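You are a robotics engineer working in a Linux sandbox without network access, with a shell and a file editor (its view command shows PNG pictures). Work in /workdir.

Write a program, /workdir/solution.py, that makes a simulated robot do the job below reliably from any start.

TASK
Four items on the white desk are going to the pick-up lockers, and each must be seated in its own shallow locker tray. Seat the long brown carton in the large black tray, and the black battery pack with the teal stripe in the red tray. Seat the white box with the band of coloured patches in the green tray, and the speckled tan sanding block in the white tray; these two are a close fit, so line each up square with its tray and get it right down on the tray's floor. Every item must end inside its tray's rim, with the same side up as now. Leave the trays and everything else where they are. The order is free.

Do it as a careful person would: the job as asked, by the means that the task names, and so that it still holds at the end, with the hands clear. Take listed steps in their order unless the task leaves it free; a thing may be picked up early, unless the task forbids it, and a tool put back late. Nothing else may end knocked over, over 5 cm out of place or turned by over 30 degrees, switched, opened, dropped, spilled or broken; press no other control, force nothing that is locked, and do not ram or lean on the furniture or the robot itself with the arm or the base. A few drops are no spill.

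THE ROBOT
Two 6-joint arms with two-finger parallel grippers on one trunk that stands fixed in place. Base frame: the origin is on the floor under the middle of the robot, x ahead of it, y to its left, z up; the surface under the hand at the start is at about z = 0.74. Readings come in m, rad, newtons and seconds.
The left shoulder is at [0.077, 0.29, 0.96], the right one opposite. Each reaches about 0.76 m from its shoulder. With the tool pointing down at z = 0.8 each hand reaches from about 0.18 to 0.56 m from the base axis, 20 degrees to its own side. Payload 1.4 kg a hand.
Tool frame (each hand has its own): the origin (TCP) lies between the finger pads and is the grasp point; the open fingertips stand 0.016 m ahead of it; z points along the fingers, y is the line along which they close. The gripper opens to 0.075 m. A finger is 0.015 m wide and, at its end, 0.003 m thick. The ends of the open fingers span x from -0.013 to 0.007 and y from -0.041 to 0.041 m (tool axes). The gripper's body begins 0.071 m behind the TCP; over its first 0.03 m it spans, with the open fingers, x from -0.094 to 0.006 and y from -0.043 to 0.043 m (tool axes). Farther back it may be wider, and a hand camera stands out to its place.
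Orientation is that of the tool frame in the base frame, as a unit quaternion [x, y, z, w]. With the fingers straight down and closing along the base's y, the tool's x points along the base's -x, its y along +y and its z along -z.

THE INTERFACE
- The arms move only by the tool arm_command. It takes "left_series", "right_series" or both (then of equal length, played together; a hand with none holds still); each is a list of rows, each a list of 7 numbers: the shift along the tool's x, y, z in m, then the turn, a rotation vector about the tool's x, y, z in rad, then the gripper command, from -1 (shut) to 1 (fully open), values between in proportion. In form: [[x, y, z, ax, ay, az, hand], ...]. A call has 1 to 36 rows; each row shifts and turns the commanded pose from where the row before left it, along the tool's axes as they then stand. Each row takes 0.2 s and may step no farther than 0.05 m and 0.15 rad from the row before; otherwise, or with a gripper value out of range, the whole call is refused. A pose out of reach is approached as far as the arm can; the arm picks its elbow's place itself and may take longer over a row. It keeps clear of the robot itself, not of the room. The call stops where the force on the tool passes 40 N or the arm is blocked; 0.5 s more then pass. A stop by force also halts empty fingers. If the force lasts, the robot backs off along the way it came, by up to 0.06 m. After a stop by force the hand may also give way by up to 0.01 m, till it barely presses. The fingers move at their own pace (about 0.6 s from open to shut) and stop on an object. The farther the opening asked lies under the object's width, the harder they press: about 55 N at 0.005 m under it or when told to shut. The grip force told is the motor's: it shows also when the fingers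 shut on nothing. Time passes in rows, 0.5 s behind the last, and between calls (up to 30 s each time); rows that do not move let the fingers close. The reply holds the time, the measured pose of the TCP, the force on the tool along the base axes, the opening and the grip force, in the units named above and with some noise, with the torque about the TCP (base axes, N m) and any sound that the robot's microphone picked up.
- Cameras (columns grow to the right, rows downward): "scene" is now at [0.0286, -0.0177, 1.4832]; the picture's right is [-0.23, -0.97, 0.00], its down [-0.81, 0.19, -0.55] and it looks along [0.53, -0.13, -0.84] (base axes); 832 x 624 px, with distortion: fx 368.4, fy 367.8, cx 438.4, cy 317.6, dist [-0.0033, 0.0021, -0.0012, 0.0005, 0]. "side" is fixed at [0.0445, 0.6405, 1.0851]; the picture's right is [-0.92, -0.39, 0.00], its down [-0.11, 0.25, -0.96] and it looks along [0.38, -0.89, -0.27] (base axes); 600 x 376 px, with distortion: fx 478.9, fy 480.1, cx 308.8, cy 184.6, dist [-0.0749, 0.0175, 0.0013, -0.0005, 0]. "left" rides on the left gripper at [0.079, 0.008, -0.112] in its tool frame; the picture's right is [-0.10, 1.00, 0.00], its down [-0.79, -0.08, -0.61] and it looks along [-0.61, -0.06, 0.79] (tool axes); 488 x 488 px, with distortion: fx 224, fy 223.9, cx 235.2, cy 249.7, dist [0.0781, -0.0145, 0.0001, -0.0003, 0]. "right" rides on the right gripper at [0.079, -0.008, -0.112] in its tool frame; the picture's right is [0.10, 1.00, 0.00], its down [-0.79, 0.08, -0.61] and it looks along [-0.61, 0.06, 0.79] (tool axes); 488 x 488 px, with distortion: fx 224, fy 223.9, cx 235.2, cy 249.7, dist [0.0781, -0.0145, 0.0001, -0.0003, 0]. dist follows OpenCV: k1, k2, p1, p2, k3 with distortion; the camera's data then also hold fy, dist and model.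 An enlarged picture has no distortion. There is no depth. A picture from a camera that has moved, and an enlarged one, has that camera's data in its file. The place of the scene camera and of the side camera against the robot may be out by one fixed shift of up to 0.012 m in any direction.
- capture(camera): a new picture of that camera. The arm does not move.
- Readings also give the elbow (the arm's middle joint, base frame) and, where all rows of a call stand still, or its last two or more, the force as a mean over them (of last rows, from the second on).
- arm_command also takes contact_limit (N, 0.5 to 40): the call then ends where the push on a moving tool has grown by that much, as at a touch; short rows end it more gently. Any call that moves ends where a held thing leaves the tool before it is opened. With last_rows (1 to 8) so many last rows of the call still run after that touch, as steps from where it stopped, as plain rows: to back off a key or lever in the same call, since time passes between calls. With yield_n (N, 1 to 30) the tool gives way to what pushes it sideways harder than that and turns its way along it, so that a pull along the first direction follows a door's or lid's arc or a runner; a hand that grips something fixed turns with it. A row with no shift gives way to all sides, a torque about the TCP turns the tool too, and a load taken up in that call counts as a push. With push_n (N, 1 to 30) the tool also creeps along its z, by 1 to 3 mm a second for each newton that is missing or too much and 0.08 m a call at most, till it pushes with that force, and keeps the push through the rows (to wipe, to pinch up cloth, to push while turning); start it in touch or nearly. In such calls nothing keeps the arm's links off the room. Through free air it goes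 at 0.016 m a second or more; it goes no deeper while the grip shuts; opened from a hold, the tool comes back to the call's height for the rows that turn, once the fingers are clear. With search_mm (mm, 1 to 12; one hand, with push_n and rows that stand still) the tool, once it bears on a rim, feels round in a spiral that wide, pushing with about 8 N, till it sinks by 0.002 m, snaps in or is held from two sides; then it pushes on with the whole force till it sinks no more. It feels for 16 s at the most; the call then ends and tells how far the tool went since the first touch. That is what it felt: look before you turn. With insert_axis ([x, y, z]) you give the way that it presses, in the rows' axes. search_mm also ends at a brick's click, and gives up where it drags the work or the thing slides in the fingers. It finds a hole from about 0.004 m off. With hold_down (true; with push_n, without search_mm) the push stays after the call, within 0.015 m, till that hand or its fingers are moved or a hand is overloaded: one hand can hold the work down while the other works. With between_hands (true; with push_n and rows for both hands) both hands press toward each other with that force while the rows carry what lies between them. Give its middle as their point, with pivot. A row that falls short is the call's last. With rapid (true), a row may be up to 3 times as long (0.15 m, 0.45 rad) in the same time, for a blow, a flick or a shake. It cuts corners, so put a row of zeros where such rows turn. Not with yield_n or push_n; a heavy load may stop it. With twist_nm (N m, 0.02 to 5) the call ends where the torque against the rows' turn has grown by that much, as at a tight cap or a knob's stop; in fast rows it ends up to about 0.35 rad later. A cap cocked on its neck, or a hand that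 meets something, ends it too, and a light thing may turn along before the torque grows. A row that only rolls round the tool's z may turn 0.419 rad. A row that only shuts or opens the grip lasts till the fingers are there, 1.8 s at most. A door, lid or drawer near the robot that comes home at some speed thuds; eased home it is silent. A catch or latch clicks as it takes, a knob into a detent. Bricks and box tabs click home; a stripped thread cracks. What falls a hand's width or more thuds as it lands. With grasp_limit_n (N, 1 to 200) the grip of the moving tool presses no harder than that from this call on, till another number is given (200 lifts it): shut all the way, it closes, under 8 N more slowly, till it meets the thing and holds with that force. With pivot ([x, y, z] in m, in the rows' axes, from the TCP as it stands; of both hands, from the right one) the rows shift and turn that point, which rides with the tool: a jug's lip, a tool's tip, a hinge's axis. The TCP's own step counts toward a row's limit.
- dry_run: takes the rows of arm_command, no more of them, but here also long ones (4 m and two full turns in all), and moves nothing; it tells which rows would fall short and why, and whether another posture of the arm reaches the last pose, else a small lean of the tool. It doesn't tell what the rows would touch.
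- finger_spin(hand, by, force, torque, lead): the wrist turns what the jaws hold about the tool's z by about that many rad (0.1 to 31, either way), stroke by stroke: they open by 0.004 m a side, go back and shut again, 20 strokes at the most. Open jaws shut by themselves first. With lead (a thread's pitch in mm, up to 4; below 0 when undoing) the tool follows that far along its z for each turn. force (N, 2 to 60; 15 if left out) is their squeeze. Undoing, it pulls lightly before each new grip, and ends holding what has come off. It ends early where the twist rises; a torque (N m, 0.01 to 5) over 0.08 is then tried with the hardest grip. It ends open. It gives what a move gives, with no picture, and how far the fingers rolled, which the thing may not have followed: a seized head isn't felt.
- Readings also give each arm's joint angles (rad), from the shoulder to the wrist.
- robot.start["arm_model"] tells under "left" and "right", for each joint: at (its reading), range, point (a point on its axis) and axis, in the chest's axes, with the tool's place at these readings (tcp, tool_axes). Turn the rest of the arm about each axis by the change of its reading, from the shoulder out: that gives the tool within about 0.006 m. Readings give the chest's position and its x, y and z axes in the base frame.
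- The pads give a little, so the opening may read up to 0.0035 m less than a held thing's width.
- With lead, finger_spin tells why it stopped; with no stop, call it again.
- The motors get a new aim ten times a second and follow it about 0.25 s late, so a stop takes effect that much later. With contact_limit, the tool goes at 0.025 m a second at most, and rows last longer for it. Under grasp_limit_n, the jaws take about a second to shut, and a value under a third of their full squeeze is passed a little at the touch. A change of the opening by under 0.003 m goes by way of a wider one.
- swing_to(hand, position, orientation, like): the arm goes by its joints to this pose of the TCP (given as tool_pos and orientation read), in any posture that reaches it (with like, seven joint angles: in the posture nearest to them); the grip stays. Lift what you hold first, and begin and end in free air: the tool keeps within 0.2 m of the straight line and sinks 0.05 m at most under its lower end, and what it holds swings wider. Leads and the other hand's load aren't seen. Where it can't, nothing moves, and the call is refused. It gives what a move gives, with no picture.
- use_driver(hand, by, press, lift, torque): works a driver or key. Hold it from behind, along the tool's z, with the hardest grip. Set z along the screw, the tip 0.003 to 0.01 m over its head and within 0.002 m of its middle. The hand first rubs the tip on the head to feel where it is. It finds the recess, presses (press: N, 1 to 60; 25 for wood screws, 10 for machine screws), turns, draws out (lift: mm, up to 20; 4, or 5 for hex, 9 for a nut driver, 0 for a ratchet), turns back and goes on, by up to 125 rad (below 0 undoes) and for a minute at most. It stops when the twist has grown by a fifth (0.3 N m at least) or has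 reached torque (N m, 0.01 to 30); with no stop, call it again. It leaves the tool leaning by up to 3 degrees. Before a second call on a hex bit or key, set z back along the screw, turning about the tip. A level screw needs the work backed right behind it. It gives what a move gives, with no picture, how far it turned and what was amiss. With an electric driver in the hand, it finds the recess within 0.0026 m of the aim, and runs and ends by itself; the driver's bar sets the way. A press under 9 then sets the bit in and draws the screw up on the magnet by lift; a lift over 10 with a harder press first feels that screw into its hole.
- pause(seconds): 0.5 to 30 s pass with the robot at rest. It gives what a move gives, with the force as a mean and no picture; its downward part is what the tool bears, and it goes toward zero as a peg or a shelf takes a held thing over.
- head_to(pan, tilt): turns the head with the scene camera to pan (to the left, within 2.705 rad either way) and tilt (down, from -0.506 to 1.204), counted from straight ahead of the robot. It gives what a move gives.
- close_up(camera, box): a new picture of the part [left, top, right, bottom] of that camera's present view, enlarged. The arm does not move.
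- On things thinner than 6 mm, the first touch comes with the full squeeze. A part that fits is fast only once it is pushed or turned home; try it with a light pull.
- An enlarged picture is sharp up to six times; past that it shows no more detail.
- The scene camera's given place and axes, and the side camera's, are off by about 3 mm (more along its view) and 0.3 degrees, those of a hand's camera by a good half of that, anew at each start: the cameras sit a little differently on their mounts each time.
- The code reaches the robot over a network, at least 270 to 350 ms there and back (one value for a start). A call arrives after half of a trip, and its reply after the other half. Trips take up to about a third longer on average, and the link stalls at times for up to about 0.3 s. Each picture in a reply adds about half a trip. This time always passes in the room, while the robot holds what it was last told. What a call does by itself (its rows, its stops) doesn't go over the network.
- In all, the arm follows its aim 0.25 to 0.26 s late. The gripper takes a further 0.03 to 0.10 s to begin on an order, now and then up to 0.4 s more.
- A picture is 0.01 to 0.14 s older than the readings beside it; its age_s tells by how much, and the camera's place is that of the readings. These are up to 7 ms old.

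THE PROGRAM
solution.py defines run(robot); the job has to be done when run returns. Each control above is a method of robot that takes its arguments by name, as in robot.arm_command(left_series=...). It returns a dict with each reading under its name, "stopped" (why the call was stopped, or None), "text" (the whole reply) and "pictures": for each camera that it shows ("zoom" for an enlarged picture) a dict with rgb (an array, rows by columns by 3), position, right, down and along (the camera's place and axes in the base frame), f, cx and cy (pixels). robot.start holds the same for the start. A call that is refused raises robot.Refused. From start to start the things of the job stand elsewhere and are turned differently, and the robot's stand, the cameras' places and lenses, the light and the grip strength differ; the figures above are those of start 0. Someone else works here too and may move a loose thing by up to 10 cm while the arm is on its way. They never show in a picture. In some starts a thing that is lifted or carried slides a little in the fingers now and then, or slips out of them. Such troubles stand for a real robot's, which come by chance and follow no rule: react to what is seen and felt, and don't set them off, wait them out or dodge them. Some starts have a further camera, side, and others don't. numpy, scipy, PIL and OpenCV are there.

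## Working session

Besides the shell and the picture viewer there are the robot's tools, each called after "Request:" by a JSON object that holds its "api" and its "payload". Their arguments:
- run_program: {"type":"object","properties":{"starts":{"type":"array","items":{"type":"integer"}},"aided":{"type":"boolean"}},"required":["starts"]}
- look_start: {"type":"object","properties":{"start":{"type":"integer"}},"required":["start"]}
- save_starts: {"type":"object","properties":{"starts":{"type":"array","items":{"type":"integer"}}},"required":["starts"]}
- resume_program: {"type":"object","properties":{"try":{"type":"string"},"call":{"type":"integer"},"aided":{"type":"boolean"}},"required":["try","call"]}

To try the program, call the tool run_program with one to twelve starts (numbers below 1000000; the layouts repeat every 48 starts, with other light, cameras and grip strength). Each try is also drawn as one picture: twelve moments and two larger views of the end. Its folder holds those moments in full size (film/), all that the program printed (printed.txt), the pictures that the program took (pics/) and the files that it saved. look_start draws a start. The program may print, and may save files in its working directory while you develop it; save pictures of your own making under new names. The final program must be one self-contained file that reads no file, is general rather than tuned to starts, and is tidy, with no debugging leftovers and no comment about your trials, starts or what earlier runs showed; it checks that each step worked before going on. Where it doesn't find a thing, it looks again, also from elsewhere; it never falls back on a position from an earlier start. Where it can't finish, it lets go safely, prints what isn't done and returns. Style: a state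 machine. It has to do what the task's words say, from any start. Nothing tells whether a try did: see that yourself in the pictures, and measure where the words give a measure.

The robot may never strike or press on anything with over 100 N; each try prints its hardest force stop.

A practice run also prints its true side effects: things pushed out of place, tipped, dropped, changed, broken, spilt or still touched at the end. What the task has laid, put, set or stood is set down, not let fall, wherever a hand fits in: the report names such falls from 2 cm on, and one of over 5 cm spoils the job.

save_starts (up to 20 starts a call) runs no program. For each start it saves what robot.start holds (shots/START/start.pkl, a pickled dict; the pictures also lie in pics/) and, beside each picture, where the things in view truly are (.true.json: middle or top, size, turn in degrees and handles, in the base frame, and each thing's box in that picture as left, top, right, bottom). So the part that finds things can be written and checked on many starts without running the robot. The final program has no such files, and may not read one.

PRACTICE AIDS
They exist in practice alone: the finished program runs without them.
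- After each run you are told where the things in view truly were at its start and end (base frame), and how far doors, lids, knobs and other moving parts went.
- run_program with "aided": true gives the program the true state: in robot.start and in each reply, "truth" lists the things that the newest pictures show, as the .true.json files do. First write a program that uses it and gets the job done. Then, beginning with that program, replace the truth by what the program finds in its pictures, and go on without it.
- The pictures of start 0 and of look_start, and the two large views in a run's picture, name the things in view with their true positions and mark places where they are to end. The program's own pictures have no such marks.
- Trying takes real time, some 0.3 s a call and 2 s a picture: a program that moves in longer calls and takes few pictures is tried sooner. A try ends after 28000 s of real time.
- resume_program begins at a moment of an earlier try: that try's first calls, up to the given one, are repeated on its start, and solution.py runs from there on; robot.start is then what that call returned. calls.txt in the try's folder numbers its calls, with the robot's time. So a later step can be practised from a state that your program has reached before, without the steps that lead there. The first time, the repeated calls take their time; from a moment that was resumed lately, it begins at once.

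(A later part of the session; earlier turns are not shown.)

```bash
cd /workdir; cat src/g_plan.py
```

```text
# ---------------------------------------------------------------- choosing grasps and paths

STRAIGHT_DOWN = pose(axes=np.diag([-1.0, 1.0, -1.0]))
END_FOR_END = turned(yaw=180)
HOVER = 0.075
FOREARM_RADII = (0.04, 0.044, 0.048, 0.053, 0.06, 0.064, 0.069, 0.076, 0.076)    # from the wrist to the elbow
STAND = Obstacle(pose((-0.1, 0, 0)), (0.516, 2.0, 0.855))    # the robot's own table, which it keeps clear of


def grasps_of(name):
    """Poses of the tool in an item's frame, and how poor each is.  The fingers close across the item,
    lean along it, and keep their tips above the rim of the tray that it will stand in."""
    length, _, height = SHAPES[name].size
    tips = finger_outline(0.0, 1)[0]
    levels = np.unique(np.minimum((0.019, 0.025), height - 0.014))
    poses, costs = [], []
    for lean, along in itertools.product(range(-20, 61, 5), np.linspace(-0.38, 0.38, 9) * length):
        axes = turned(pitch=-lean) @ STRAIGHT_DOWN
        lever = along + 0.006 * np.sin(np.radians(lean))
        for level in levels:
            poses.append(shifted(axes, (along, 0, level - apply(axes, tips)[:, 2].min())))
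            costs.append((lean / (35 if lean > 0 else 12)) ** 2 + (lever / 0.02) ** 2 + 100 * (level - levels[0]))
    return np.array(poses), np.array(costs)


def seats_of(name):
    """Poses of an item in its tray's frame from which it comes to lie on the floor, and how poor each is."""
    poses, costs = [], []
    rolls, yaws = (range(-14, 15, 7), [0]) if name in CLOSE_FITS else (range(-21, 22, 7), range(-8, 9, 4))
    for roll, pitch, yaw, shift in itertools.product(rolls, (-8, 0, 8), yaws, (-9, 0, 9)):
        local = shifted(turned(roll, pitch, yaw), (shift / 1000, 0, 0))
        local = shifted(local, UP * (TRAY_FLOOR - corners_of(name, local)[:, 2].min()))
        cost = (roll / 6) ** 2 + (pitch / 5) ** 2 + (yaw / 4) ** 2 + (shift / 8) ** 2
        if cost == 0 or room_in_tray(name, local) > 0.0034:
            poses += [local, local @ END_FOR_END]
            costs += [cost, cost]
    return np.array(poses), np.array(costs)


def picks_of(name):
    """For each grasp, poses of the open fingers round the item, and how poor each is.  For the sake of reach
    they may be out of square with it, as long as both will meet its sides; closing them squares it."""
    length, width, height = SHAPES[name].size
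    grasps = GRASPS[name][0][:, None]
    rolls, yaws = np.array(list(itertools.product(range(-28, 29, 7), range(-35, 36, 7)))).T
    poses = np.array([turned(roll, 0, yaw) for roll, yaw in zip(rolls, yaws)]) @ grasps
    poses[..., :3, 3] = grasps[..., :3, 3]
    rooms, overlaps = [], []
    for side in (-1, 1):
        finger = apply_each(poses, finger_outline(FULL_OPENING, side).reshape(-1, 3))
        pad = apply_each(poses, finger_outline(width, side)[:3].reshape(-1, 3))
        rooms.append(obstacle(name, pose()).distance(finger).min(axis=-1))
        overlaps.append(np.minimum(length / 2 - np.abs(pad[..., 0]), height - pad[..., 2]).max(axis=-1))
    poses[..., :3, 3] += poses[..., :3, 1] * (rooms[0] - rooms[1])[..., None] / 2
    usable = (sum(rooms) > 0.004) & (np.minimum(*overlaps) > 0.005)
    costs = np.where(usable, (rolls / 5.5) ** 2 + (yaws / 8) ** 2, np.inf)
    return np.concatenate([poses, END_FOR_END @ poses], axis=1), np.tile(costs, 2)


GRASPS = {name: grasps_of(name) for name in TRAY_OF}
PICKS = {name: picks_of(name) for name in TRAY_OF}
SEATS = {name: seats_of(name) for name in TRAY_OF}


def clearances(arm, tools, opening, obstacles):
    """For each tool pose, the arm's distance from each obstacle (last axis), and from the desk or the stand."""
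    spheres = hand_spheres(opening)
    elbow, wrist = arm.kinematics.links(arm.solve(tools)[0])
    forearm = np.linspace(wrist + arm.error[:3], elbow, len(FOREARM_RADII), axis=-2)
    points = np.concatenate([apply_each(tools, spheres[:, :3]), forearm], axis=-2)
    radii = np.r_[spheres[:, 3], FOREARM_RADII]
    distances = [(thing.distance(points) - radii).min(axis=-1) for thing in obstacles.values()]
    to_stand = STAND.distance(apply_each(arm.as_read(tools), spheres[-1:, :3]))[..., 0] - spheres[-1, 3]
    return np.stack(distances, axis=-1), np.minimum((points[..., 2] - radii).min(axis=-1) - DESK_Z, to_stand)


def best_options(arm, tools, costs, opening, obstacles, close_by=(), tried=8):
    """tools holds several poses (second axis) for each case (first axis).  Gives for each case the least
    cost, counting reach and clearance, and which pose has it.  close_by names obstacles that may be near."""
    joints, spare = arm.solve(tools)
    raised = tools.copy()
    raised[..., 2, 3] += HOVER
    play = np.minimum(arm.kinematics.play(joints), arm.kinematics.play(arm.solve(raised)[0]) + 0.05)
    costs = costs + 0.04 / np.maximum(spare, 1e-4) + 0.1 / np.maximum(play, 1e-3)
    costs[(spare < 0.003) | (play < 0.05)] = np.inf
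    cases, options = np.broadcast_arrays(np.arange(len(costs))[:, None], np.argsort(costs, axis=1)[:, :tried])
    costs = costs[cases, options]
    possible = np.isfinite(costs)
    if possible.any():
        apart, above = clearances(arm, tools[cases[possible], options[possible]], opening, obstacles)
        wanted = np.array([0.0035 if name in close_by else 0.012 for name in obstacles])
        weights = np.array([arm.wariness if name in Desk.FURNITURE else 1.0 for name in obstacles])
        crowding = (wanted / np.maximum(apart, 1e-4)) ** 2 @ weights + (0.005 / np.maximum(above, 1e-4)) ** 2
        costs[possible] += np.where(np.all(apart > wanted / 3, axis=1) & (above > 0.003), crowding, np.inf)
    best = costs.argmin(axis=1)
    return costs[cases[:, 0], best], options[cases[:, 0], best]


def keeps_off(distances, obstacles, margin):
    """Whether a way keeps a margin from all obstacles (second axis).  Where it begins or ends
    closer to the furniture, it is enough that it gets no closer than that."""
    ends = np.where([name in Desk.FURNITURE for name in obstacles], distances[[0, -1]].min(axis=0) - 0.001, margin)
    return np.all(distances > np.clip(ends, 0.0, margin))


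def path_is_free(arm, tools, opening, obstacles, margin):
    tools = np.array(tools)
    joints, spare = arm.solve(tools)
    if spare.min() < 0.001 or arm.kinematics.play(joints).min() < 0 or np.abs(np.diff(joints, axis=0)).max(initial=0) > 0.7:
        return False
    apart, above = clearances(arm, tools, opening, obstacles)
    return keeps_off(apart, obstacles, margin) and above.min() > 0.002


def release_opening(name):
    """Wide enough to free the item, yet too narrow for the fingertips to catch the tray from within."""
    return min(SHAPES[name].size[1] + 0.009, SHAPES[TRAY_OF[name]].size[1] - 2 * TRAY_WALL - 0.0075)


def with_clear_underside(name, frame, height):
    return shifted(frame, UP * max(0.0, DESK_Z + height - corners_of(name, frame)[:, 2].min()))


@dataclass
class Move:
    """One carry of an item.  hold and pick are tool poses in the item's frame: once it is gripped, and
    before the fingers close.  spot is where it is set down on the desk, or None for its tray."""
    name: str
    arm: Arm
    pick: np.ndarray
    hold: np.ndarray
    spot: np.ndarray
    cost: float


class Planner:
    RELAY_COST = 6.0
    CARRY_HEIGHTS = (0.028, 0.033, 0.037, 0.051, 0.062, 0.069, 0.075, 0.09)
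    DETOURS = (0.0, 0.04, -0.04, 0.08, -0.08, 0.13, -0.13)

    def __init__(self, desk, name):
        self.desk, self.name = desk, name
        self.holds, self.hold_costs = GRASPS[name]

    def picks(self, arm):
        """For each hold, the cost of picking the item up with it and the tool's pose in the item's frame."""
        (options, costs), item = PICKS[self.name], self.desk.things[self.name]
        obstacles = self.desk.obstacles(*self.desk.trays_under(self.name, item))
        costs, chosen = best_options(arm, item @ options, costs, FULL_OPENING, obstacles, [self.name])
        costs, tools, approachable = costs + self.hold_costs, options[np.arange(len(options)), chosen], 0
        for k in np.argsort(costs)[:np.isfinite(costs).sum()]:
            if self.approach(arm, item @ tools[k]) is None:
                costs[k] = np.inf
            elif (approachable := approachable + 1) == 20:
                break
        return costs, tools

    def seatings(self, arm, holds, flip=slice(None), tried=8):
        """For each hold, the cost of seating the item with it and the item's pose in the tray."""
        seats, costs = (part[flip] for part in SEATS[self.name])
        tray = TRAY_OF[self.name]
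        items = self.desk.things[tray] @ seats
        costs, chosen = best_options(arm, items @ holds[:, None], costs, release_opening(self.name),
                                     self.desk.obstacles(self.name, tray), tried=tried)
        return costs, items[chosen]

    def free_spots(self):
        xs, ys = (np.arange(0.08, side - 0.06, 0.03) for side in Desk.WORK_AREA)
        spots = np.array([flat_pose(*(self.desk.corner + (x, -y)), yaw)
                          for x, y, yaw in itertools.product(xs, ys, np.radians(np.arange(0, 180, 15)))])
        points = apply_each(spots, underside(self.name) + UP * TRAY_FLOOR)
        free = self.desk.inset(points).min(axis=1) > 0.015
        for thing in self.desk.obstacles(self.name).values():
            free &= Obstacle(thing.frame, thing.size).distance(points).min(axis=1) > 0.018
        return spots[free]

    def at_spots(self, arm, spots, costs):
        """For each spot, the least cost of holding the item there, with the hold and the item's pose."""
        few = np.argsort(costs)[:30]
        items = np.repeat(np.stack([spots, spots @ END_FOR_END], axis=1), len(few), axis=1)
        few = np.tile(few, 2)
        totals, chosen = best_options(arm, items @ self.holds[few], costs[few], FULL_OPENING,
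                                      self.desk.obstacles(self.name), tried=4)
        return totals, few[chosen], items[np.arange(len(spots)), chosen]

    def approach(self, arm, tool):
        """A free path from the parked arm to above a tool pose, or None."""
        hover = arm.drawn_in(shifted(tool, UP * HOVER))
        joints = arm.solve(hover)[0]
        path = arm.joint_path(Arm.PARKED, np.r_[joints[0], Arm.PARKED[1:]], joints)
        return path if path_is_free(arm, path, FULL_OPENING, self.desk.obstacles(), 0.01) else None

    def carry(self, arm, hold, start, goal):
        """The lowest free path of the tool that takes the item from above start to above goal, or None.
        It goes round a tall thing rather than over it."""
        obstacles, sole = self.desk.obstacles(self.name), underside(self.name)
        turn = (yaw_of(goal) - yaw_of(start) + np.pi) % (2 * np.pi) - np.pi
        aside = unit(np.cross(UP, (goal - start)[:3, 3]))
        inset = min(0.03, *self.desk.inset(np.array([start, goal])[:, :3, 3]) - 0.001)
        angles = [angle for angle in (turn, turn - np.copysign(2 * np.pi, turn)) if abs(angle) < 4.2]
        for height, detour, angle in itertools.product(self.CARRY_HEIGHTS, self.DETOURS, angles):
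            first, last = (with_clear_underside(self.name, frame, height) for frame in (start, goal))
            middle = pose((first + last)[:3, 3] / 2 + aside * detour, rot(UP * angle / 2) @ first[:3, :3])
            items = np.array([first] + between(first, middle, 0.018, 0.08) + between(middle, last, 0.018, 0.08))
            tools = arm.drawn_in(items @ hold)
            points = apply_each(tools @ inverse(hold), sole)
            apart = np.stack([thing.distance(points).min(axis=1) for thing in obstacles.values()], axis=1)
            if (keeps_off(apart, obstacles, 0.016) and self.desk.inset(items[:, :3, 3]).min() > inset
                    and path_is_free(arm, tools, SHAPES[self.name].size[1], obstacles, 0.006)):
                return list(tools)
        return None

    def direct_moves(self, arm, picks, seatings):
        costs = picks[0] + seatings[0]
        return [(Move(self.name, arm, picks[1][k], self.holds[k], None, costs[k]), seatings[1][k])
                for k in np.argsort(costs)[:25]]

    def relay_moves(self, picks, seatings):
        """Moves to a free spot from which either arm can then seat the item."""
        spots = self.free_spots()
        if not len(spots):
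            return []
        onward = np.min([self.at_spots(arm, spots, self.hold_costs + costs)[0] for arm, (costs, _) in seatings.items()], axis=0)
        onward += self.RELAY_COST + 8 * np.linalg.norm(spots[:, :3, 3] - self.desk.things[self.name][:3, 3], axis=1)
        moves = []
        for arm, (pick_costs, tools) in picks.items():
            costs, holds, items = self.at_spots(arm, spots, pick_costs)
            moves += [(Move(self.name, arm, tools[holds[k]], self.holds[holds[k]], items[k], costs[k] + onward[k]), items[k])
                      for k in np.argsort(costs + onward)[:25]]
        return moves

    def best_move(self, pickers, arms, relay=True):
        """The best move with free paths by which one of the pickers brings the item on, or None."""
        picks = {arm: self.picks(arm) for arm in pickers}
        seatings = {arm: self.seatings(arm, self.holds) for arm in arms}
        best = self.first_free([move for arm in pickers for move in self.direct_moves(arm, picks[arm], seatings[arm])])
        if best is None or (relay and best.cost > self.RELAY_COST + 3):
            other = self.first_free(self.relay_moves(picks, seatings))
            if other is not None and (best is None or other.cost < best.cost):
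                best = other
        return best

    def first_free(self, moves):
        for move, goal in sorted(moves, key=lambda entry: entry[0].cost):
            tool = self.desk.things[self.name] @ move.pick
            if (np.isfinite(move.cost) and self.approach(move.arm, tool)
                    and self.carry(move.arm, move.hold, tool @ inverse(move.hold), goal)):
                return move
        return None
```

```bash
cd /workdir; cat src/h_job.py
```

```text
# ---------------------------------------------------------------- the job

def squared(hold):
    """The tool's pose in an item's frame once the closing fingers have centred and squared the item."""
    across = hold[:3, 1]
    turn = np.cross(across, (0, np.sign(across[1]), 0))
    return pose(hold[:3, 3] * (1, 0, 1), rot(unit(turn) * np.arcsin(np.linalg.norm(turn))) @ hold[:3, :3])


def tipped(name, frame, degrees):
    """An item's pose with its near end raised about the far lower edge."""
    edge = pose((SHAPES[name].size[0] / 2, 0, 0))
    return frame @ edge @ turned(pitch=degrees) @ inverse(edge)


class Job:
    """The state machine.  Each state returns the next one, or None at the end."""
    ORDER = ("white box", "sanding block", "carton", "battery")
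    HEAD_VIEWS = ((0.0, 1.02), (0.12, 1.12), (-0.15, 0.95))
    DESK_OUTLINE = ((0.19, -0.38, DESK_Z), (0.19, 0.28, DESK_Z), (0.8, 0.0, DESK_Z + 0.05))
    BUMP = 20         # newtons at which a move near a thing ends
    STRIDE = 0.04     # how far an item is carried between two looks
    HAND_STRICTNESS = 1.25    # a hand's camera sees more clutter than the head's, so its finds must fit better
    MOST_TRIES = 8
    MOST_STATES = 900

    def __init__(self, robot):
        self.robot = robot
        self.arms = [Arm(robot, side) for side in ("left", "right")]
        self.desk = Desk()
        self.seated, self.relayed, self.hard_to_see = set(), set(), set()
        self.tries = Counter()
        self.head = None
        self.move = None
        self.hold = None          # the tool's pose in the frame of the item that it grips
        self.origin = None        # where that item was picked up
        self.goal = None          # where it is to stand, in the frame of self.base or of the map
        self.base = None
        self.path = None          # the tool's poses on the rest of the way there
        self.planned_hold = None
        self.halts = 0

    def run(self):
        state = self.survey
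        for _ in range(self.MOST_STATES):
            try:
                state = state()
            except (Halted, self.robot.Refused):
                state = self.recover
            if state is None:
                break
        self.finish()

    # ------------------------------------------------------------ seeing

    def head_view(self, angles):
        if angles != self.head:
            self.robot.head_to(pan=angles[0], tilt=angles[1])
            whole = View(self.robot.capture(camera="scene")["pictures"]["scene"])
            pixels = np.clip(whole.project(self.DESK_OUTLINE), 0, whole.rgb.shape[1::-1])
            self.head, self.head_box = angles, [int(value) for value in (*pixels.min(axis=0), *pixels.max(axis=0))]
        return View(self.robot.close_up(camera="scene", box=self.head_box)["pictures"]["zoom"])

    def unseen(self):
        return [name for name in SHAPES if name not in self.desk.things]

    def look(self, arm, focus=None):
        """Updates the arm's error, the hold and the map from a hand picture.  Returns the names of the things
        that are not where the map has them.  focus is a thing that is sought anew near its place."""
        view, desk, held = arm.picture(), self.desk, {}
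        if self.hold is not None:
            held[self.move.name] = self.item_in_hand(view)
            self.hold = inverse(held[self.move.name])
            hide(view, [corners_of(self.move.name, held[self.move.name])], 0.006)
        hide_fingers(view, arm.opening)
        way = (0.3, 1.0) if arm.last_seen is None else gap(arm.reading, arm.last_seen)
        deviation = spread(min(0.008, 0.0015 + 0.025 * way[0]), min(2.5, 0.4 + 5 * way[0] + way[1]))
        sighting = desk.locate_hand(view, arm.tool, deviation, held)
        arm.located, fits = sighting.quality > 0.33, sighting.fits
        if arm.located:
            arm.error, arm.last_seen = offset(sighting.tool, arm.reading), arm.reading
            desk.things.update(sighting.things)
        desk.things.update({name: arm.tool @ frame for name, frame in held.items()})
        if focus in fits:
            frame, fit = settle_on_edges(view, arm.tool, focus, desk.things[focus], desk.freedom(focus, 0.005, 3),
                                         without(desk.things, focus))
            if fit.edges > max(0.45, fits[focus].edges + 0.04) and fit.count > 12:
                desk.things[focus], fits[focus] = frame, fit
        return {name for name, fit in fits.items() if fit.count > (8 if name == focus else 25)
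                and fit.score < 0.7 * Desk.LEAST_SCORE[name]} - self.hard_to_see

    def item_in_hand(self, view):
        """The gripped item's pose in the tool's axes.  It may have slid down or turned between the fingers,
        or sit askew; such poses are tried when the expected one fits poorly, and must fit clearly better."""
        name, to_tool = self.move.name, inverse(self.move.arm.tool)
        others = {other: to_tool @ frame for other, frame in without(self.desk.things, name).items()}
        expected, near, far = inverse(self.hold), spread(0.001, 0.7), spread((0.004, 0.0015, 0.004), (2.5, 4, 2.5))

        def best_of(starts):
            frame, _ = max((settle_on_edges(view, pose(), name, start, far, others) for start in starts),
                           key=lambda found: found[1].certainty)
            return settle_on_edges(view, pose(), name, frame, 2 * near, others)

        best, to_beat = expected, 0.35
        for frame, fit in (settle_on_edges(view, pose(), name, expected, near, others), best_of([expected])):
            if fit.edges > to_beat:
                best, to_beat = frame, fit.edges + 0.06
        if to_beat < 0.61:
            slides = [shifted(turned(pitch=swivel) @ expected, -drop * to_tool[:3, 2])
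                      for drop in (0.0, 0.011, 0.022, 0.033) for swivel in (0, -11, 11)]
            twists = [turned(roll, 0, yaw) @ expected for roll, yaw in itertools.product(range(-14, 15, 7), repeat=2)]
            frame, fit = best_of(slides + twists)
            if fit.certainty > max(to_beat, 0.48):
                best = frame
        return best

    def hand_view(self, arm):
        view = arm.picture()
        hide_fingers(view, arm.opening)
        return view

    def destination(self):
        return self.goal if self.base is None else self.desk.things[self.base] @ self.goal

    def still_held(self):
        return abs(self.move.arm.opening - SHAPES[self.move.name].size[1]) < 0.007

    def lose_item(self):
        """The item has left the hand, and only a survey can tell where it lies."""
        self.hold = None
        del self.desk.things[self.move.name]

    # ------------------------------------------------------------ states

    def survey(self):
        """Maps the desk from the head camera, with the arms out of its view."""
        for arm in self.arms:
            arm.park()
        before, sought = dict(self.desk.things), list(SHAPES)
        for angles in self.HEAD_VIEWS:
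            view = self.head_view(angles)
            if self.desk.corner is None:
                self.desk.corner = find_desk_corner(view)
            if self.desk.corner is not None:
                self.desk.search(view, sought)
                sought = self.unseen()
            if not sought:
                break
        unmoved = {name for name, frame in self.desk.things.items()
                   if name in before and np.all(gap(frame, before[name]) < (0.012, 0.12))}
        self.seated = {name for name in self.seated if {name, TRAY_OF[name]} <= unmoved}
        self.hard_to_see &= unmoved
        if self.desk.corner is None:
            return None
        return self.search_by_hand if sought and self.tries["search"] < 3 else self.choose

    def search_by_hand(self):
        """Looks for what the head camera doesn't show, with each hand's camera from above the desk."""
        self.tries["search"] += 1
        for (ahead, lean), (arm, across) in itertools.product(((0.09, 0), (0.2, 20)), zip(self.arms, (0.12, 0.33))):
            place = np.r_[self.desk.corner + (ahead, -across), DESK_Z + 0.14]
            path = Planner(self.desk, self.ORDER[0]).approach(arm, shifted(turned(pitch=-lean) @ STRAIGHT_DOWN, place))
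            if path and self.unseen():
                arm.follow(path)
                self.look(arm)
                self.desk.search(self.hand_view(arm), self.unseen(), self.HAND_STRICTNESS)
                arm.park()
        return self.choose

    def choose(self):
        for name in sorted(self.ORDER, key=lambda item: self.tries[item] // 3):
            known = name in self.desk.things and TRAY_OF[name] in self.desk.things
            if known and name not in self.seated and self.tries[name] < self.MOST_TRIES:
                self.move = Planner(self.desk, name).best_move(self.arms, self.arms, name not in self.relayed)
                if self.move is not None:
                    self.tries[name] += 1
                    self.halts = 0
                    return self.approach
        return None

    def doubt(self, names):
        """Has the head camera check on things; those that it finds unmoved are merely hard to see by hand."""
        self.hard_to_see |= names
        return self.withdraw

    def approach(self):
        """Hovers over the item, finds it with the hand's camera and plans anew for the arm's true pose."""
        name, arm = self.move.name, self.move.arm
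        planner = Planner(self.desk, name)
        arm.follow(planner.approach(arm, self.desk.things[name] @ self.move.pick))
        missing = self.look(arm, name)
        for _ in range(2):
            if not arm.located:
                arm.move_to(shifted(arm.tool, (-0.02, 0, 0.02)))
                missing = self.look(arm, name)
        if missing:
            return self.doubt(missing)
        if self.desk.is_seated(name):
            self.seated.add(name)
            return self.withdraw
        move = planner.best_move([arm], self.arms, name not in self.relayed)
        if move is None:
            return self.withdraw
        self.move = move
        hover = arm.drawn_in(shifted(self.desk.things[name] @ move.pick, UP * HOVER))
        path = arm.joint_path(arm.solve(arm.tool)[0], arm.solve(hover)[0])
        if not path_is_free(arm, path, FULL_OPENING, self.desk.obstacles(), 0.01):
            arm.park()
            path = planner.approach(arm, self.desk.things[name] @ move.pick)
        arm.follow(path)
        return self.descend

    def descend(self):
        """Goes down round the item, with a look just over its top and one between the fingers."""
        name, arm, pick = self.move.name, self.move.arm, self.move.pick
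        tips = apply(pick, hand_spheres(FULL_OPENING)[:, :3])[:, 2].min()
        for height in (SHAPES[name].size[2] - tips + 0.014, 0.0):
            arm.steer(shifted(self.desk.things[name] @ pick, UP * height), 0.004, rounds=2, contact_limit=self.BUMP)
            if name in self.look(arm, name):
                return self.doubt({name})
            arm.steer(shifted(self.desk.things[name] @ pick, UP * height), 0.002, contact_limit=self.BUMP)
        return self.grasp

    def grasp(self):
        name, arm = self.move.name, self.move.arm
        item = self.desk.things[name]
        if item[:3, 0] @ arm.tool[:3, 0] > 0:
            item = item @ END_FOR_END
        hold = squared(inverse(item) @ arm.tool)
        arm.set_opening(0.0, grasp_limit_n=SQUEEZE[name])
        if not self.still_held():
            return self.withdraw
        self.hold, self.origin = hold, item
        self.base, self.goal = (TRAY_OF[name], None) if self.move.spot is None else (None, self.move.spot)
        return self.lift

    def lift(self):
        self.move.arm.rise(0.022)
        self.look(self.move.arm)
        return self.route if self.still_held() else self.recover

    def route(self):
        """Plans a low way to above where the item is to stand, and brings the item to its beginning."""
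        name, arm = self.move.name, self.move.arm
        planner = Planner(self.desk, name)
        for goal in self.goals(planner):
            path = planner.carry(arm, self.hold, arm.tool @ inverse(self.hold), goal)
            if path:
                if self.base is not None:
                    self.goal = inverse(self.desk.things[self.base]) @ goal
                self.path, self.planned_hold = path[1:], self.hold
                arm.steer(path[0], 0.004, 0.01, 2)
                return self.carry
        return self.set_down_here if self.goal is self.origin else self.put_back

    def carry(self):
        """Takes the item one stride on, then looks whether it has slid in the fingers."""
        arm, corners = self.move.arm, corners_of(self.move.name, inverse(self.planned_hold))
        ways = np.linalg.norm(apply_each(np.array(self.path), corners) - apply(arm.tool, corners), axis=2).max(axis=1)
        count = max(1, int(np.sum(np.maximum.accumulate(ways) < self.STRIDE)))
        stride = arm.drawn_in(self.path[:count])
        arm.follow(stride)
        del self.path[:count]
        if np.linalg.norm((arm.tool - stride[-1])[:2, 3]) > 0.012:
            return self.recover
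        if not self.path:
            return self.align
        self.look(arm)
        if not self.still_held():
            return self.recover
        sunk = apply(arm.tool, corners)[:, 2].min() - corners_of(self.move.name, arm.tool @ inverse(self.hold))[:, 2].min()
        return self.route if sunk > 0.006 else self.carry

    def back_off(self):
        """Something held the item back: lifts it clear and looks before going on."""
        name, arm = self.move.name, self.move.arm
        arm.rise(np.clip(DESK_Z + 0.045 - corners_of(name, arm.tool @ inverse(self.hold))[:, 2].min(), 0.01, 0.03))
        self.look(arm)
        return self.route if self.still_held() else self.recover

    def goals(self, planner):
        """Where the item may be set down with the present hold, the best first."""
        if self.base is None:
            return [self.goal]
        options = [planner.seatings(self.move.arm, self.hold[None], slice(flip, None, 2), 60) for flip in (0, 1)]
        return [items[0] for costs, items in sorted(options, key=lambda option: option[0][0]) if np.isfinite(costs[0])]

    def align(self):
        """Lines the item up just over the rim, by pictures that show both."""
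        name, arm = self.move.name, self.move.arm
        height = 0.011 + (0.0 if self.base is None else SHAPES[self.base].size[2])
        for attempt in range(4):
            missing = self.look(arm, self.base)
            if not self.still_held():
                return self.recover
            if self.base in missing:
                return self.seek_tray
            if self.base is not None:
                same_way = [goal for goal in self.goals(Planner(self.desk, name))
                            if goal[:3, 0] @ self.destination()[:3, 0] > 0]
                if same_way:
                    self.goal = inverse(self.desk.things[self.base]) @ same_way[0]
            tool = arm.drawn_in(with_clear_underside(name, self.destination(), height) @ self.hold, Arm.FULL_REACH)
            if np.all(gap(tool, arm.tool) < (0.003, 0.025)):
                break
            arm.steer(tool, 0.0015)
        snug = self.base is not None and SHAPES[self.base].size[0] - SHAPES[name].size[0] < 0.014
        return self.tuck_in if snug else self.lower

    def seek_tray(self):
        """The tray is not where it was.  Looks for it from the hand, then from the head."""
        tray, known = self.base, self.desk.things[self.base]
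        self.hard_to_see.add(tray)
        for view, strictness in ((self.hand_view(self.move.arm), self.HAND_STRICTNESS),
                                 (self.head_view(self.HEAD_VIEWS[0]), 1.0)):
            self.desk.search(view, [tray], strictness)
            if tray in self.desk.things:
                if gap(self.desk.things[tray], known)[0] > 0.01:
                    self.hard_to_see.remove(tray)
                return self.route
        self.desk.things[tray] = known
        return self.put_back

    def tuck_in(self):
        """For an item nearly as long as its tray: its far end goes in first and is brought up to the
        far wall, so that all the play is left for the near end."""
        name, arm = self.move.name, self.move.arm
        play = (SHAPES[self.base].size[0] - SHAPES[name].size[0]) / 2 - TRAY_WALL

        def slanted(from_wall, height):
            return tipped(name, self.destination() @ pose((play - from_wall, 0, height)), 7)

        arm.steer(slanted(0.007, 0.018) @ self.hold, 0.002, rounds=2)
        arm.steer(slanted(0.007, 0.005) @ self.hold, 0.002, rounds=2, contact_limit=self.BUMP)
        self.look(arm)
        for _ in range(3):
            arm.steer(slanted(0.0005, 0.005) @ self.hold, 0.001, rounds=2, contact_limit=self.BUMP)
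            self.look(arm)
            along, across, up = (inverse(slanted(0.0005, 0.005)) @ self.desk.things[name])[:3, 3]
            if along > -0.0012 and abs(across) < 0.003 and up < 0.004:
                break
        self.goal = self.goal @ pose((play - 0.0012, 0, 0))
        return self.lower

    def lower(self):
        """Sets the item down, and lets go only once a picture shows that it is down."""
        name, arm = self.move.name, self.move.arm
        for press in (0.001, 0.003, 0.005):
            arm.move_to(shifted(self.destination(), -UP * press) @ self.hold, 0.004, contact_limit=self.BUMP)
            self.look(arm)
            if not self.still_held():
                return self.recover
            excess = (corners_of(name, self.desk.things[name]) - corners_of(name, self.destination()))[:4, 2]
            if excess.min() < 0.003 and excess.max() < 0.0065:
                return self.release
        self.halts += 1
        if self.halts > 2 or self.base is None:
            return self.release
        arm.rise(0.025)
        return self.align

    def release(self):
        name, arm = self.move.name, self.move.arm
        arm.relax()
        arm.open_to(release_opening(name))
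        self.hold = None
        if self.base is None and self.goal is self.move.spot:
            self.relayed.add(name)
        frame = self.desk.things[name]
        self.desk.things[name] = flat_pose(*frame[:2, 3], yaw_of(frame), DESK_Z + TRAY_FLOOR * (self.base is not None))
        arm.rise(HOVER)
        return self.inspect

    def inspect(self):
        name, arm = self.move.name, self.move.arm
        arm.set_opening(FULL_OPENING)
        if name not in self.look(arm, name) and self.desk.is_seated(name):
            self.seated.add(name)
            self.hard_to_see.clear()
        return self.survey

    def put_back(self):
        """Returns the item to where it stood, so that the desk can be surveyed anew."""
        self.base, self.goal = None, self.origin
        return self.route

    def set_down_here(self):
        """The last resort: lowers the item until something bears it, and lets go."""
        name, arm = self.move.name, self.move.arm
        drop = corners_of(name, arm.tool @ inverse(self.hold))[:, 2].min() - DESK_Z
        try:
            arm.move_to(shifted(arm.tool, -UP * drop), 0.004, contact_limit=12)
        except Halted:
            pass
        arm.relax()
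        arm.open_to(release_opening(name))
        self.lose_item()
        return self.withdraw

    def withdraw(self):
        arm = self.move.arm
        arm.open_to(FULL_OPENING)
        arm.rise(max(0.01, DESK_Z + 0.035 + HOVER - arm.tool[2, 3]))
        arm.set_opening(FULL_OPENING)
        return self.survey

    def recover(self):
        """After a move that ended early, or a lost item."""
        self.halts += 1
        if self.move is None:
            return self.survey if self.halts < 6 else None
        self.move.arm.settle()
        self.move.arm.wariness += 2
        if self.hold is not None and self.still_held():
            return self.back_off if self.halts < 3 else self.put_back if self.halts < 5 else self.set_down_here
        if self.hold is not None:
            self.lose_item()
        return self.withdraw if self.halts < 10 else None

    def finish(self):
        try:
            if self.hold is not None:
                self.set_down_here()
                self.withdraw()
            for arm in self.arms:
                arm.park()
        except (Halted, self.robot.Refused) as reason:
            print(f"The arms could not be parked: {reason}")
        for name in self.ORDER:
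            if name not in self.seated:
                print(f"Not done: the {name} is not seated in the {TRAY_OF[name]}.")
        if len(self.seated) == len(self.ORDER):
            print("All four items are seated.")


def run(robot):
    Job(robot).run()
```

```bash
cd /workdir; cat src/z_dev.py; cat p5.py; cat st.py; cat ed.py
```

```text
# ---- development hooks (not part of the final program)
import pickle, time, traceback
np.set_printoptions(precision=1, suppress=True, linewidth=200)
NAMES={'small carton':'carton','battery pack':'battery','box of colour swatches':'white box','sanding block':'sanding block','scrap tray':'black tray','reject tray':'red tray','pass tray':'green tray','bearing tray':'white tray'}
_OUT=open('out.txt','w'); _LOG=[]; _S={'t':0,'calls':0,'truth':None,'pic':None}
def _P(*a): print(*a,file=_OUT); _OUT.flush()
def _fmt(e): return f'{e[:3]*1000}mm {np.degrees(e[3:])}d'
class _Spy:
    def __init__(s,r):
        s._r=r; s.start=r.start; s.Refused=r.Refused
        if 'left' not in s.start.get('pictures',{}):
            r.pause(seconds=1.0); a,b=r.capture(camera='left'),r.capture(camera='right'); s.start={**r.start,**r.pause(seconds=0.5),'pictures':{**a['pictures'],**b['pictures']}}
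    def __getattr__(s,n):
        f=getattr(s._r,n)
        def g(**k):
            try: r=f(**k)
            except s._r.Refused as e: _P('   REFUSED',n,e); raise
            _S['calls']+=1; _S['t']=r.get('t',_S['t'])
            if r.get('stopped'): _P('   STOPPED',_S['calls'],r['stopped'],r['text'][:300])
            for key in r:
                if 'reach' in key or 'short' in key or 'sound' in key or 'heard' in key: _P('   KEY',_S['calls'],key,r[key])
            if n=='close_up': _S['pic']=r['pictures']['zoom']; _S['truth']=r.get('truth')
            return r
        return g
def _state(name):
    f=getattr(Job,name)
    def g(self):
        if name!='carry': _P(f'[{_S["calls"]} t={_S["t"]:.0f}] {name}',self.move.name if self.move and name not in('survey','choose') else '')
        t0=time.process_time(); r=f(self); m=self.move
        if name in('choose','approach') and m is not None and r is not None and r.__name__ in('approach','descend'):
            z=m.hold[:3,2]; sk=np.degrees(min(gap(m.pick,m.hold)[1],gap(END_FOR_END@m.pick,m.hold)[1]))
            _P(f'   plan {m.name} {m.arm.side} lean {np.degrees(np.arctan2(z[0],-z[2])):.0f} along {m.hold[0,3]*1000:.0f} z {m.hold[2,3]*1000:.0f} skew {sk:.0f} spare {m.arm.solve(self.desk.things[m.name]@m.pick)[1]*1000:.0f} cost {m.cost:.1f}','' if m.spot is None else f'relay {m.spot[:2,3]*1000}')
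        if name=='grasp': _P('   width',m.arm.opening,m.arm.reply[m.arm.side+'_grip_force'])
        if name=='survey': _P('   seated',sorted(self.seated),'unseen',self.unseen(),'hard',self.hard_to_see)
        return r
    g.__name__=name; setattr(Job,name,g)
for _n in 'survey search_by_hand choose approach descend grasp lift route carry back_off align seek_tray tuck_in lower release inspect put_back set_down_here withdraw recover'.split(): _state(_n)
_locate=Desk.locate_hand
def _locate_spy(self,view,expected,deviation,held):
    r=_locate(self,view,expected,deviation,held); _S['fits']=r.fits; _S['q']=r.quality; return r
Desk.locate_hand=_locate_spy
_look=Job.look
def _look_spy(self,arm,focus=None):
    before=dict(things=dict(self.desk.things),error=arm.error.copy(),hold=self.hold,last_seen=arm.last_seen,hard=set(self.hard_to_see))
    r=_look(self,arm,focus); n=self.move.name if self.move else None
    _LOG.append(dict(kind='look',call=_S['calls'],side=arm.side,pic=_S['pic'],truth=_S['truth'],before=before,things=dict(self.desk.things),error=arm.error.copy(),hold=self.hold,name=n,focus=focus,mount=arm.mount,opening=arm.opening,corner=self.desk.corner,reading=arm.reading))
    s=f'   look#{len(_LOG)-1} q={_S["q"]:.2f} err {_fmt(arm.error)} '+' '.join(f'{k[:2]}{k[-2:]}:{f.score:.2f}/{f.count:.0f}' for k,f in _S['fits'].items() if f.count>8)
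    if r: s+=f' MISSING {r}'
    _P(s)
    s=f'      lag {offset(arm.command,arm.reading)[:3]*1000} F {arm.reply[arm.side+"_wrist_force"]} w {arm.opening}'
    if self.hold is not None: s+=f' hold {self.hold[:3,3]*1000} d {_fmt(offset(self.hold,before["hold"]))}'
    if n in self.desk.things and TRAY_OF[n] in self.desk.things:
        loc=inverse(self.desk.things[TRAY_OF[n]])@self.desk.things[n]
        if np.linalg.norm(loc[:2,3])<0.04:
            s+=f' | in tray {loc[:3,3]*1000} yaw {np.degrees(fold(yaw_of(loc))):.1f} h {(corners_of(n,loc)[:4,2]-TRAY_FLOOR)*1000}'
            T={NAMES.get(t['name']):t for t in _S['truth'] or [] if 'centre' in t}
            if n in T and TRAY_OF[n] in T:
                tr=self.desk.things[TRAY_OF[n]]; c=np.array(T[n]['centre'])-T[TRAY_OF[n]]['centre']; c[2]=T[n]['centre'][2]-DESK_Z
                mine=apply(loc,UP*SHAPES[n].size[2]/2); s+=f' true-mine {(tr[:3,:3].T@c-mine)*1000}'
    _P(s); return r
Job.look=_look_spy
_search=Desk.search
def _search_spy(self,view,names,*a):
    before=dict(self.things); _search(self,view,names,*a)
    _LOG.append(dict(kind='search',call=_S['calls'],pic=_S['pic'],truth=_S['truth'],before=before,things=dict(self.things),corner=self.corner,names=list(names),camera=view.camera,mount=view.mount))
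    _P(f'   search#{len(_LOG)-1}',' '.join(f'{k[:2]}{k[-2:]}:{match(view,view.camera,k,f,self.things).score:.2f}'+(f'(MOVED {gap(f,before[k])[0]*1000:.0f})' if k in before and gap(f,before[k])[0]>0.008 else '') for k,f in self.things.items()))
Desk.search=_search_spy
_follow=Arm.follow
def _follow_spy(self,path,**o):
    self.settle(); a=self.tool; K=self.kinematics; q0=K.solve(self.reading)[0]; c0=K.solve(self.command)[0]; _follow(self,path,**o); self.settle(); e=offset(self.tool,path[-1])
    _MOVES.append(dict(side=self.side,q0=q0,c0=c0,q1=K.solve(self.reading)[0],c1=K.solve(self.command)[0],path=self.solve(path)[0],held=self.grip<0,t=_S['t'],F=self.reply[self.side+"_wrist_force"]))
    if VERBOSE: _P(f'        mv {len(path)} {offset(path[-1],a)[:3]*1000} miss {_fmt(e)} sag {np.degrees(self.sag)} F {self.reply[self.side+"_wrist_force"]}')
Arm.follow=_follow_spy
SABOTAGE=False; _done=set(); _align=Job.align
def align(self):
    r=_align(self); m=self.move
    if SABOTAGE and r.__name__ in('lower','tuck_in') and self.base and m.name not in _done:
        _done.add(m.name); rng=np.random.default_rng(int(_S['t']*10)); room=(np.array(SHAPES[self.base].size[:2])-SHAPES[m.name].size[:2])/2
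        d=np.zeros(3); k=rng.integers(2); d[k]=(room[k]+rng.uniform(0.003,0.018))*rng.choice([-1,1]); d[2]=SHAPES[self.base].size[2]+0.004; yaw=rng.uniform(-15,15)
        _P('   SABOTAGE',d*1000,yaw); m.arm.steer(self.destination()@pose(d)@turned(yaw=yaw)@self.hold,0.003); m.arm.set_opening(FULL_OPENING); return self.recover
    return r
Job.align=align
VERBOSE=True; _MOVES=[]
SURVEY_ONLY=False
if SURVEY_ONLY:
    def _survey_only(self):
        for arm in self.arms: arm.park()
        for angles in self.HEAD_VIEWS[:2]:
            v=self.head_view(angles)
            _LOG.append(dict(kind='search',call=_S['calls'],pic=_S['pic'],truth=_S['truth'],before={},things={},corner=None,names=list(SHAPES),camera=v.camera,mount=v.mount))
    Job.run=_survey_only
def run(robot):
    try: Job(_Spy(robot)).run()
    except Exception: _P(traceback.format_exc()); print(traceback.format_exc()[-900:])
    finally:
        _P('END calls',_S['calls'],'t',_S['t'],'cpu',time.process_time()); pickle.dump(_LOG,open('log.pkl','wb')); pickle.dump(_MOVES,open('moves.pkl','wb'))
ONLY=()
if ONLY: Job.ORDER=ONLY
from dev import *
import sys
class R: pass
lay=pickle.load(open('layouts.pkl','rb'))
r=R(); r.start=pickle.load(open('shots/13/start.pkl','rb')); arms=[Arm(r,h) for h in('left','right')]
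for s in [int(x) for x in sys.argv[1:]] or sorted(lay):
    d=Desk(); d.corner,T=lay[s]; d.things=dict(T)
    o=f'{s:2d} '; t0=time.time()
    for n in('white box','sanding block','carton','battery'):
        o+=n[-3:]+':'
        for leg in range(3):
            P=Planner(d,n); m=P.best_move(arms,arms,relay=leg==0)
            if m is None: o+=' NONE'; break
            z=m.hold[:3,2]; sk=np.degrees(min(gap(m.pick,m.hold)[1],gap(END_FOR_END@m.pick,m.hold)[1]))
            o+=f' {m.arm.side[0]}{np.degrees(np.arctan2(z[0],-z[2])):.0f}/{m.hold[0,3]*1000:.0f}/s{sk:.0f}/r{m.arm.solve(d.things[n]@m.pick)[1]*1000:.0f} c{m.cost:.0f}'
            if m.spot is None:
                seat=P.seatings(m.arm,m.hold[None])[1][0]; ob={k:v for k,v in d.obstacles().items() if k=='tent'}
                t=clearances(m.arm,(seat@m.hold)[None],0.06,ob)[0][0,0]; o+=f' T{t*1000:.0f}' if t<0.015 else ''
                d.things[n]=flat_pose(*seat[:2,3],yaw_of(seat),.744); break
            d.things[n]=m.spot; o+=' >'
        o+=' | '
    print(o,f'{time.time()-t0:.0f}s',flush=True)
import sys,glob,re
for d in sorted(glob.glob(f'/workdir/runs/{sys.argv[1]}*/out.txt'),key=lambda p:int(re.search(r'start(\d+)',p).group(1))):
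    o=[];L=open(d).read().split('\n')
    for l in L:
        m=re.match(r'\[(\d+) t=(\d+)\] (\w+)',l)
        if m:
            s=m.group(3)
            if s in('seek_tray','back_off','put_back','set_down_here','withdraw','recover','search_by_hand'): o.append(f'{s.upper()}@{m.group(1)}')
            if s=='align' and last=='lower': o.append(f'REALIGN@{m.group(1)}')
            last=s
        elif l.startswith('   plan') and last=='approach':
            w=l.split(); i=w.index('lean'); o.append(f'{w[i-2][-5:]}:{w[i-1][0]}{w[i+1]}/s{w[i+7]}/r{w[i+9]}/c{float(w[i+11]):.0f}'+('>' if 'relay' in l else ''))
        elif 'MISSING' in l: o.append(re.search(r'look#\d+',l).group(0)+l[l.index('MISSING')+7:])
        elif re.search('STOPPED|REFUSED|KEY|Traceback|SABOTAGE',l): o.append('!'+l.strip()[:60])
        elif 'MOVED' in l: o+=re.findall(r'\w+:[\d.]+\(MOVED \d+\)',l)
        elif l.startswith('END'): o.append(l[:30])
    q=[float(x) for x in re.findall(r' q=([\d.]+)','\n'.join(L))]
    print(d.split('/')[-2],' '.join(o),f'qmin {min(q):.2f}' if q else '')
def sub(path, old, new, count=1):
    s=open(path).read(); assert s.count(old)>=1,(path,old); open(path,'w').write(s.replace(old,new) if count==0 else s.replace(old,new,count))
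```

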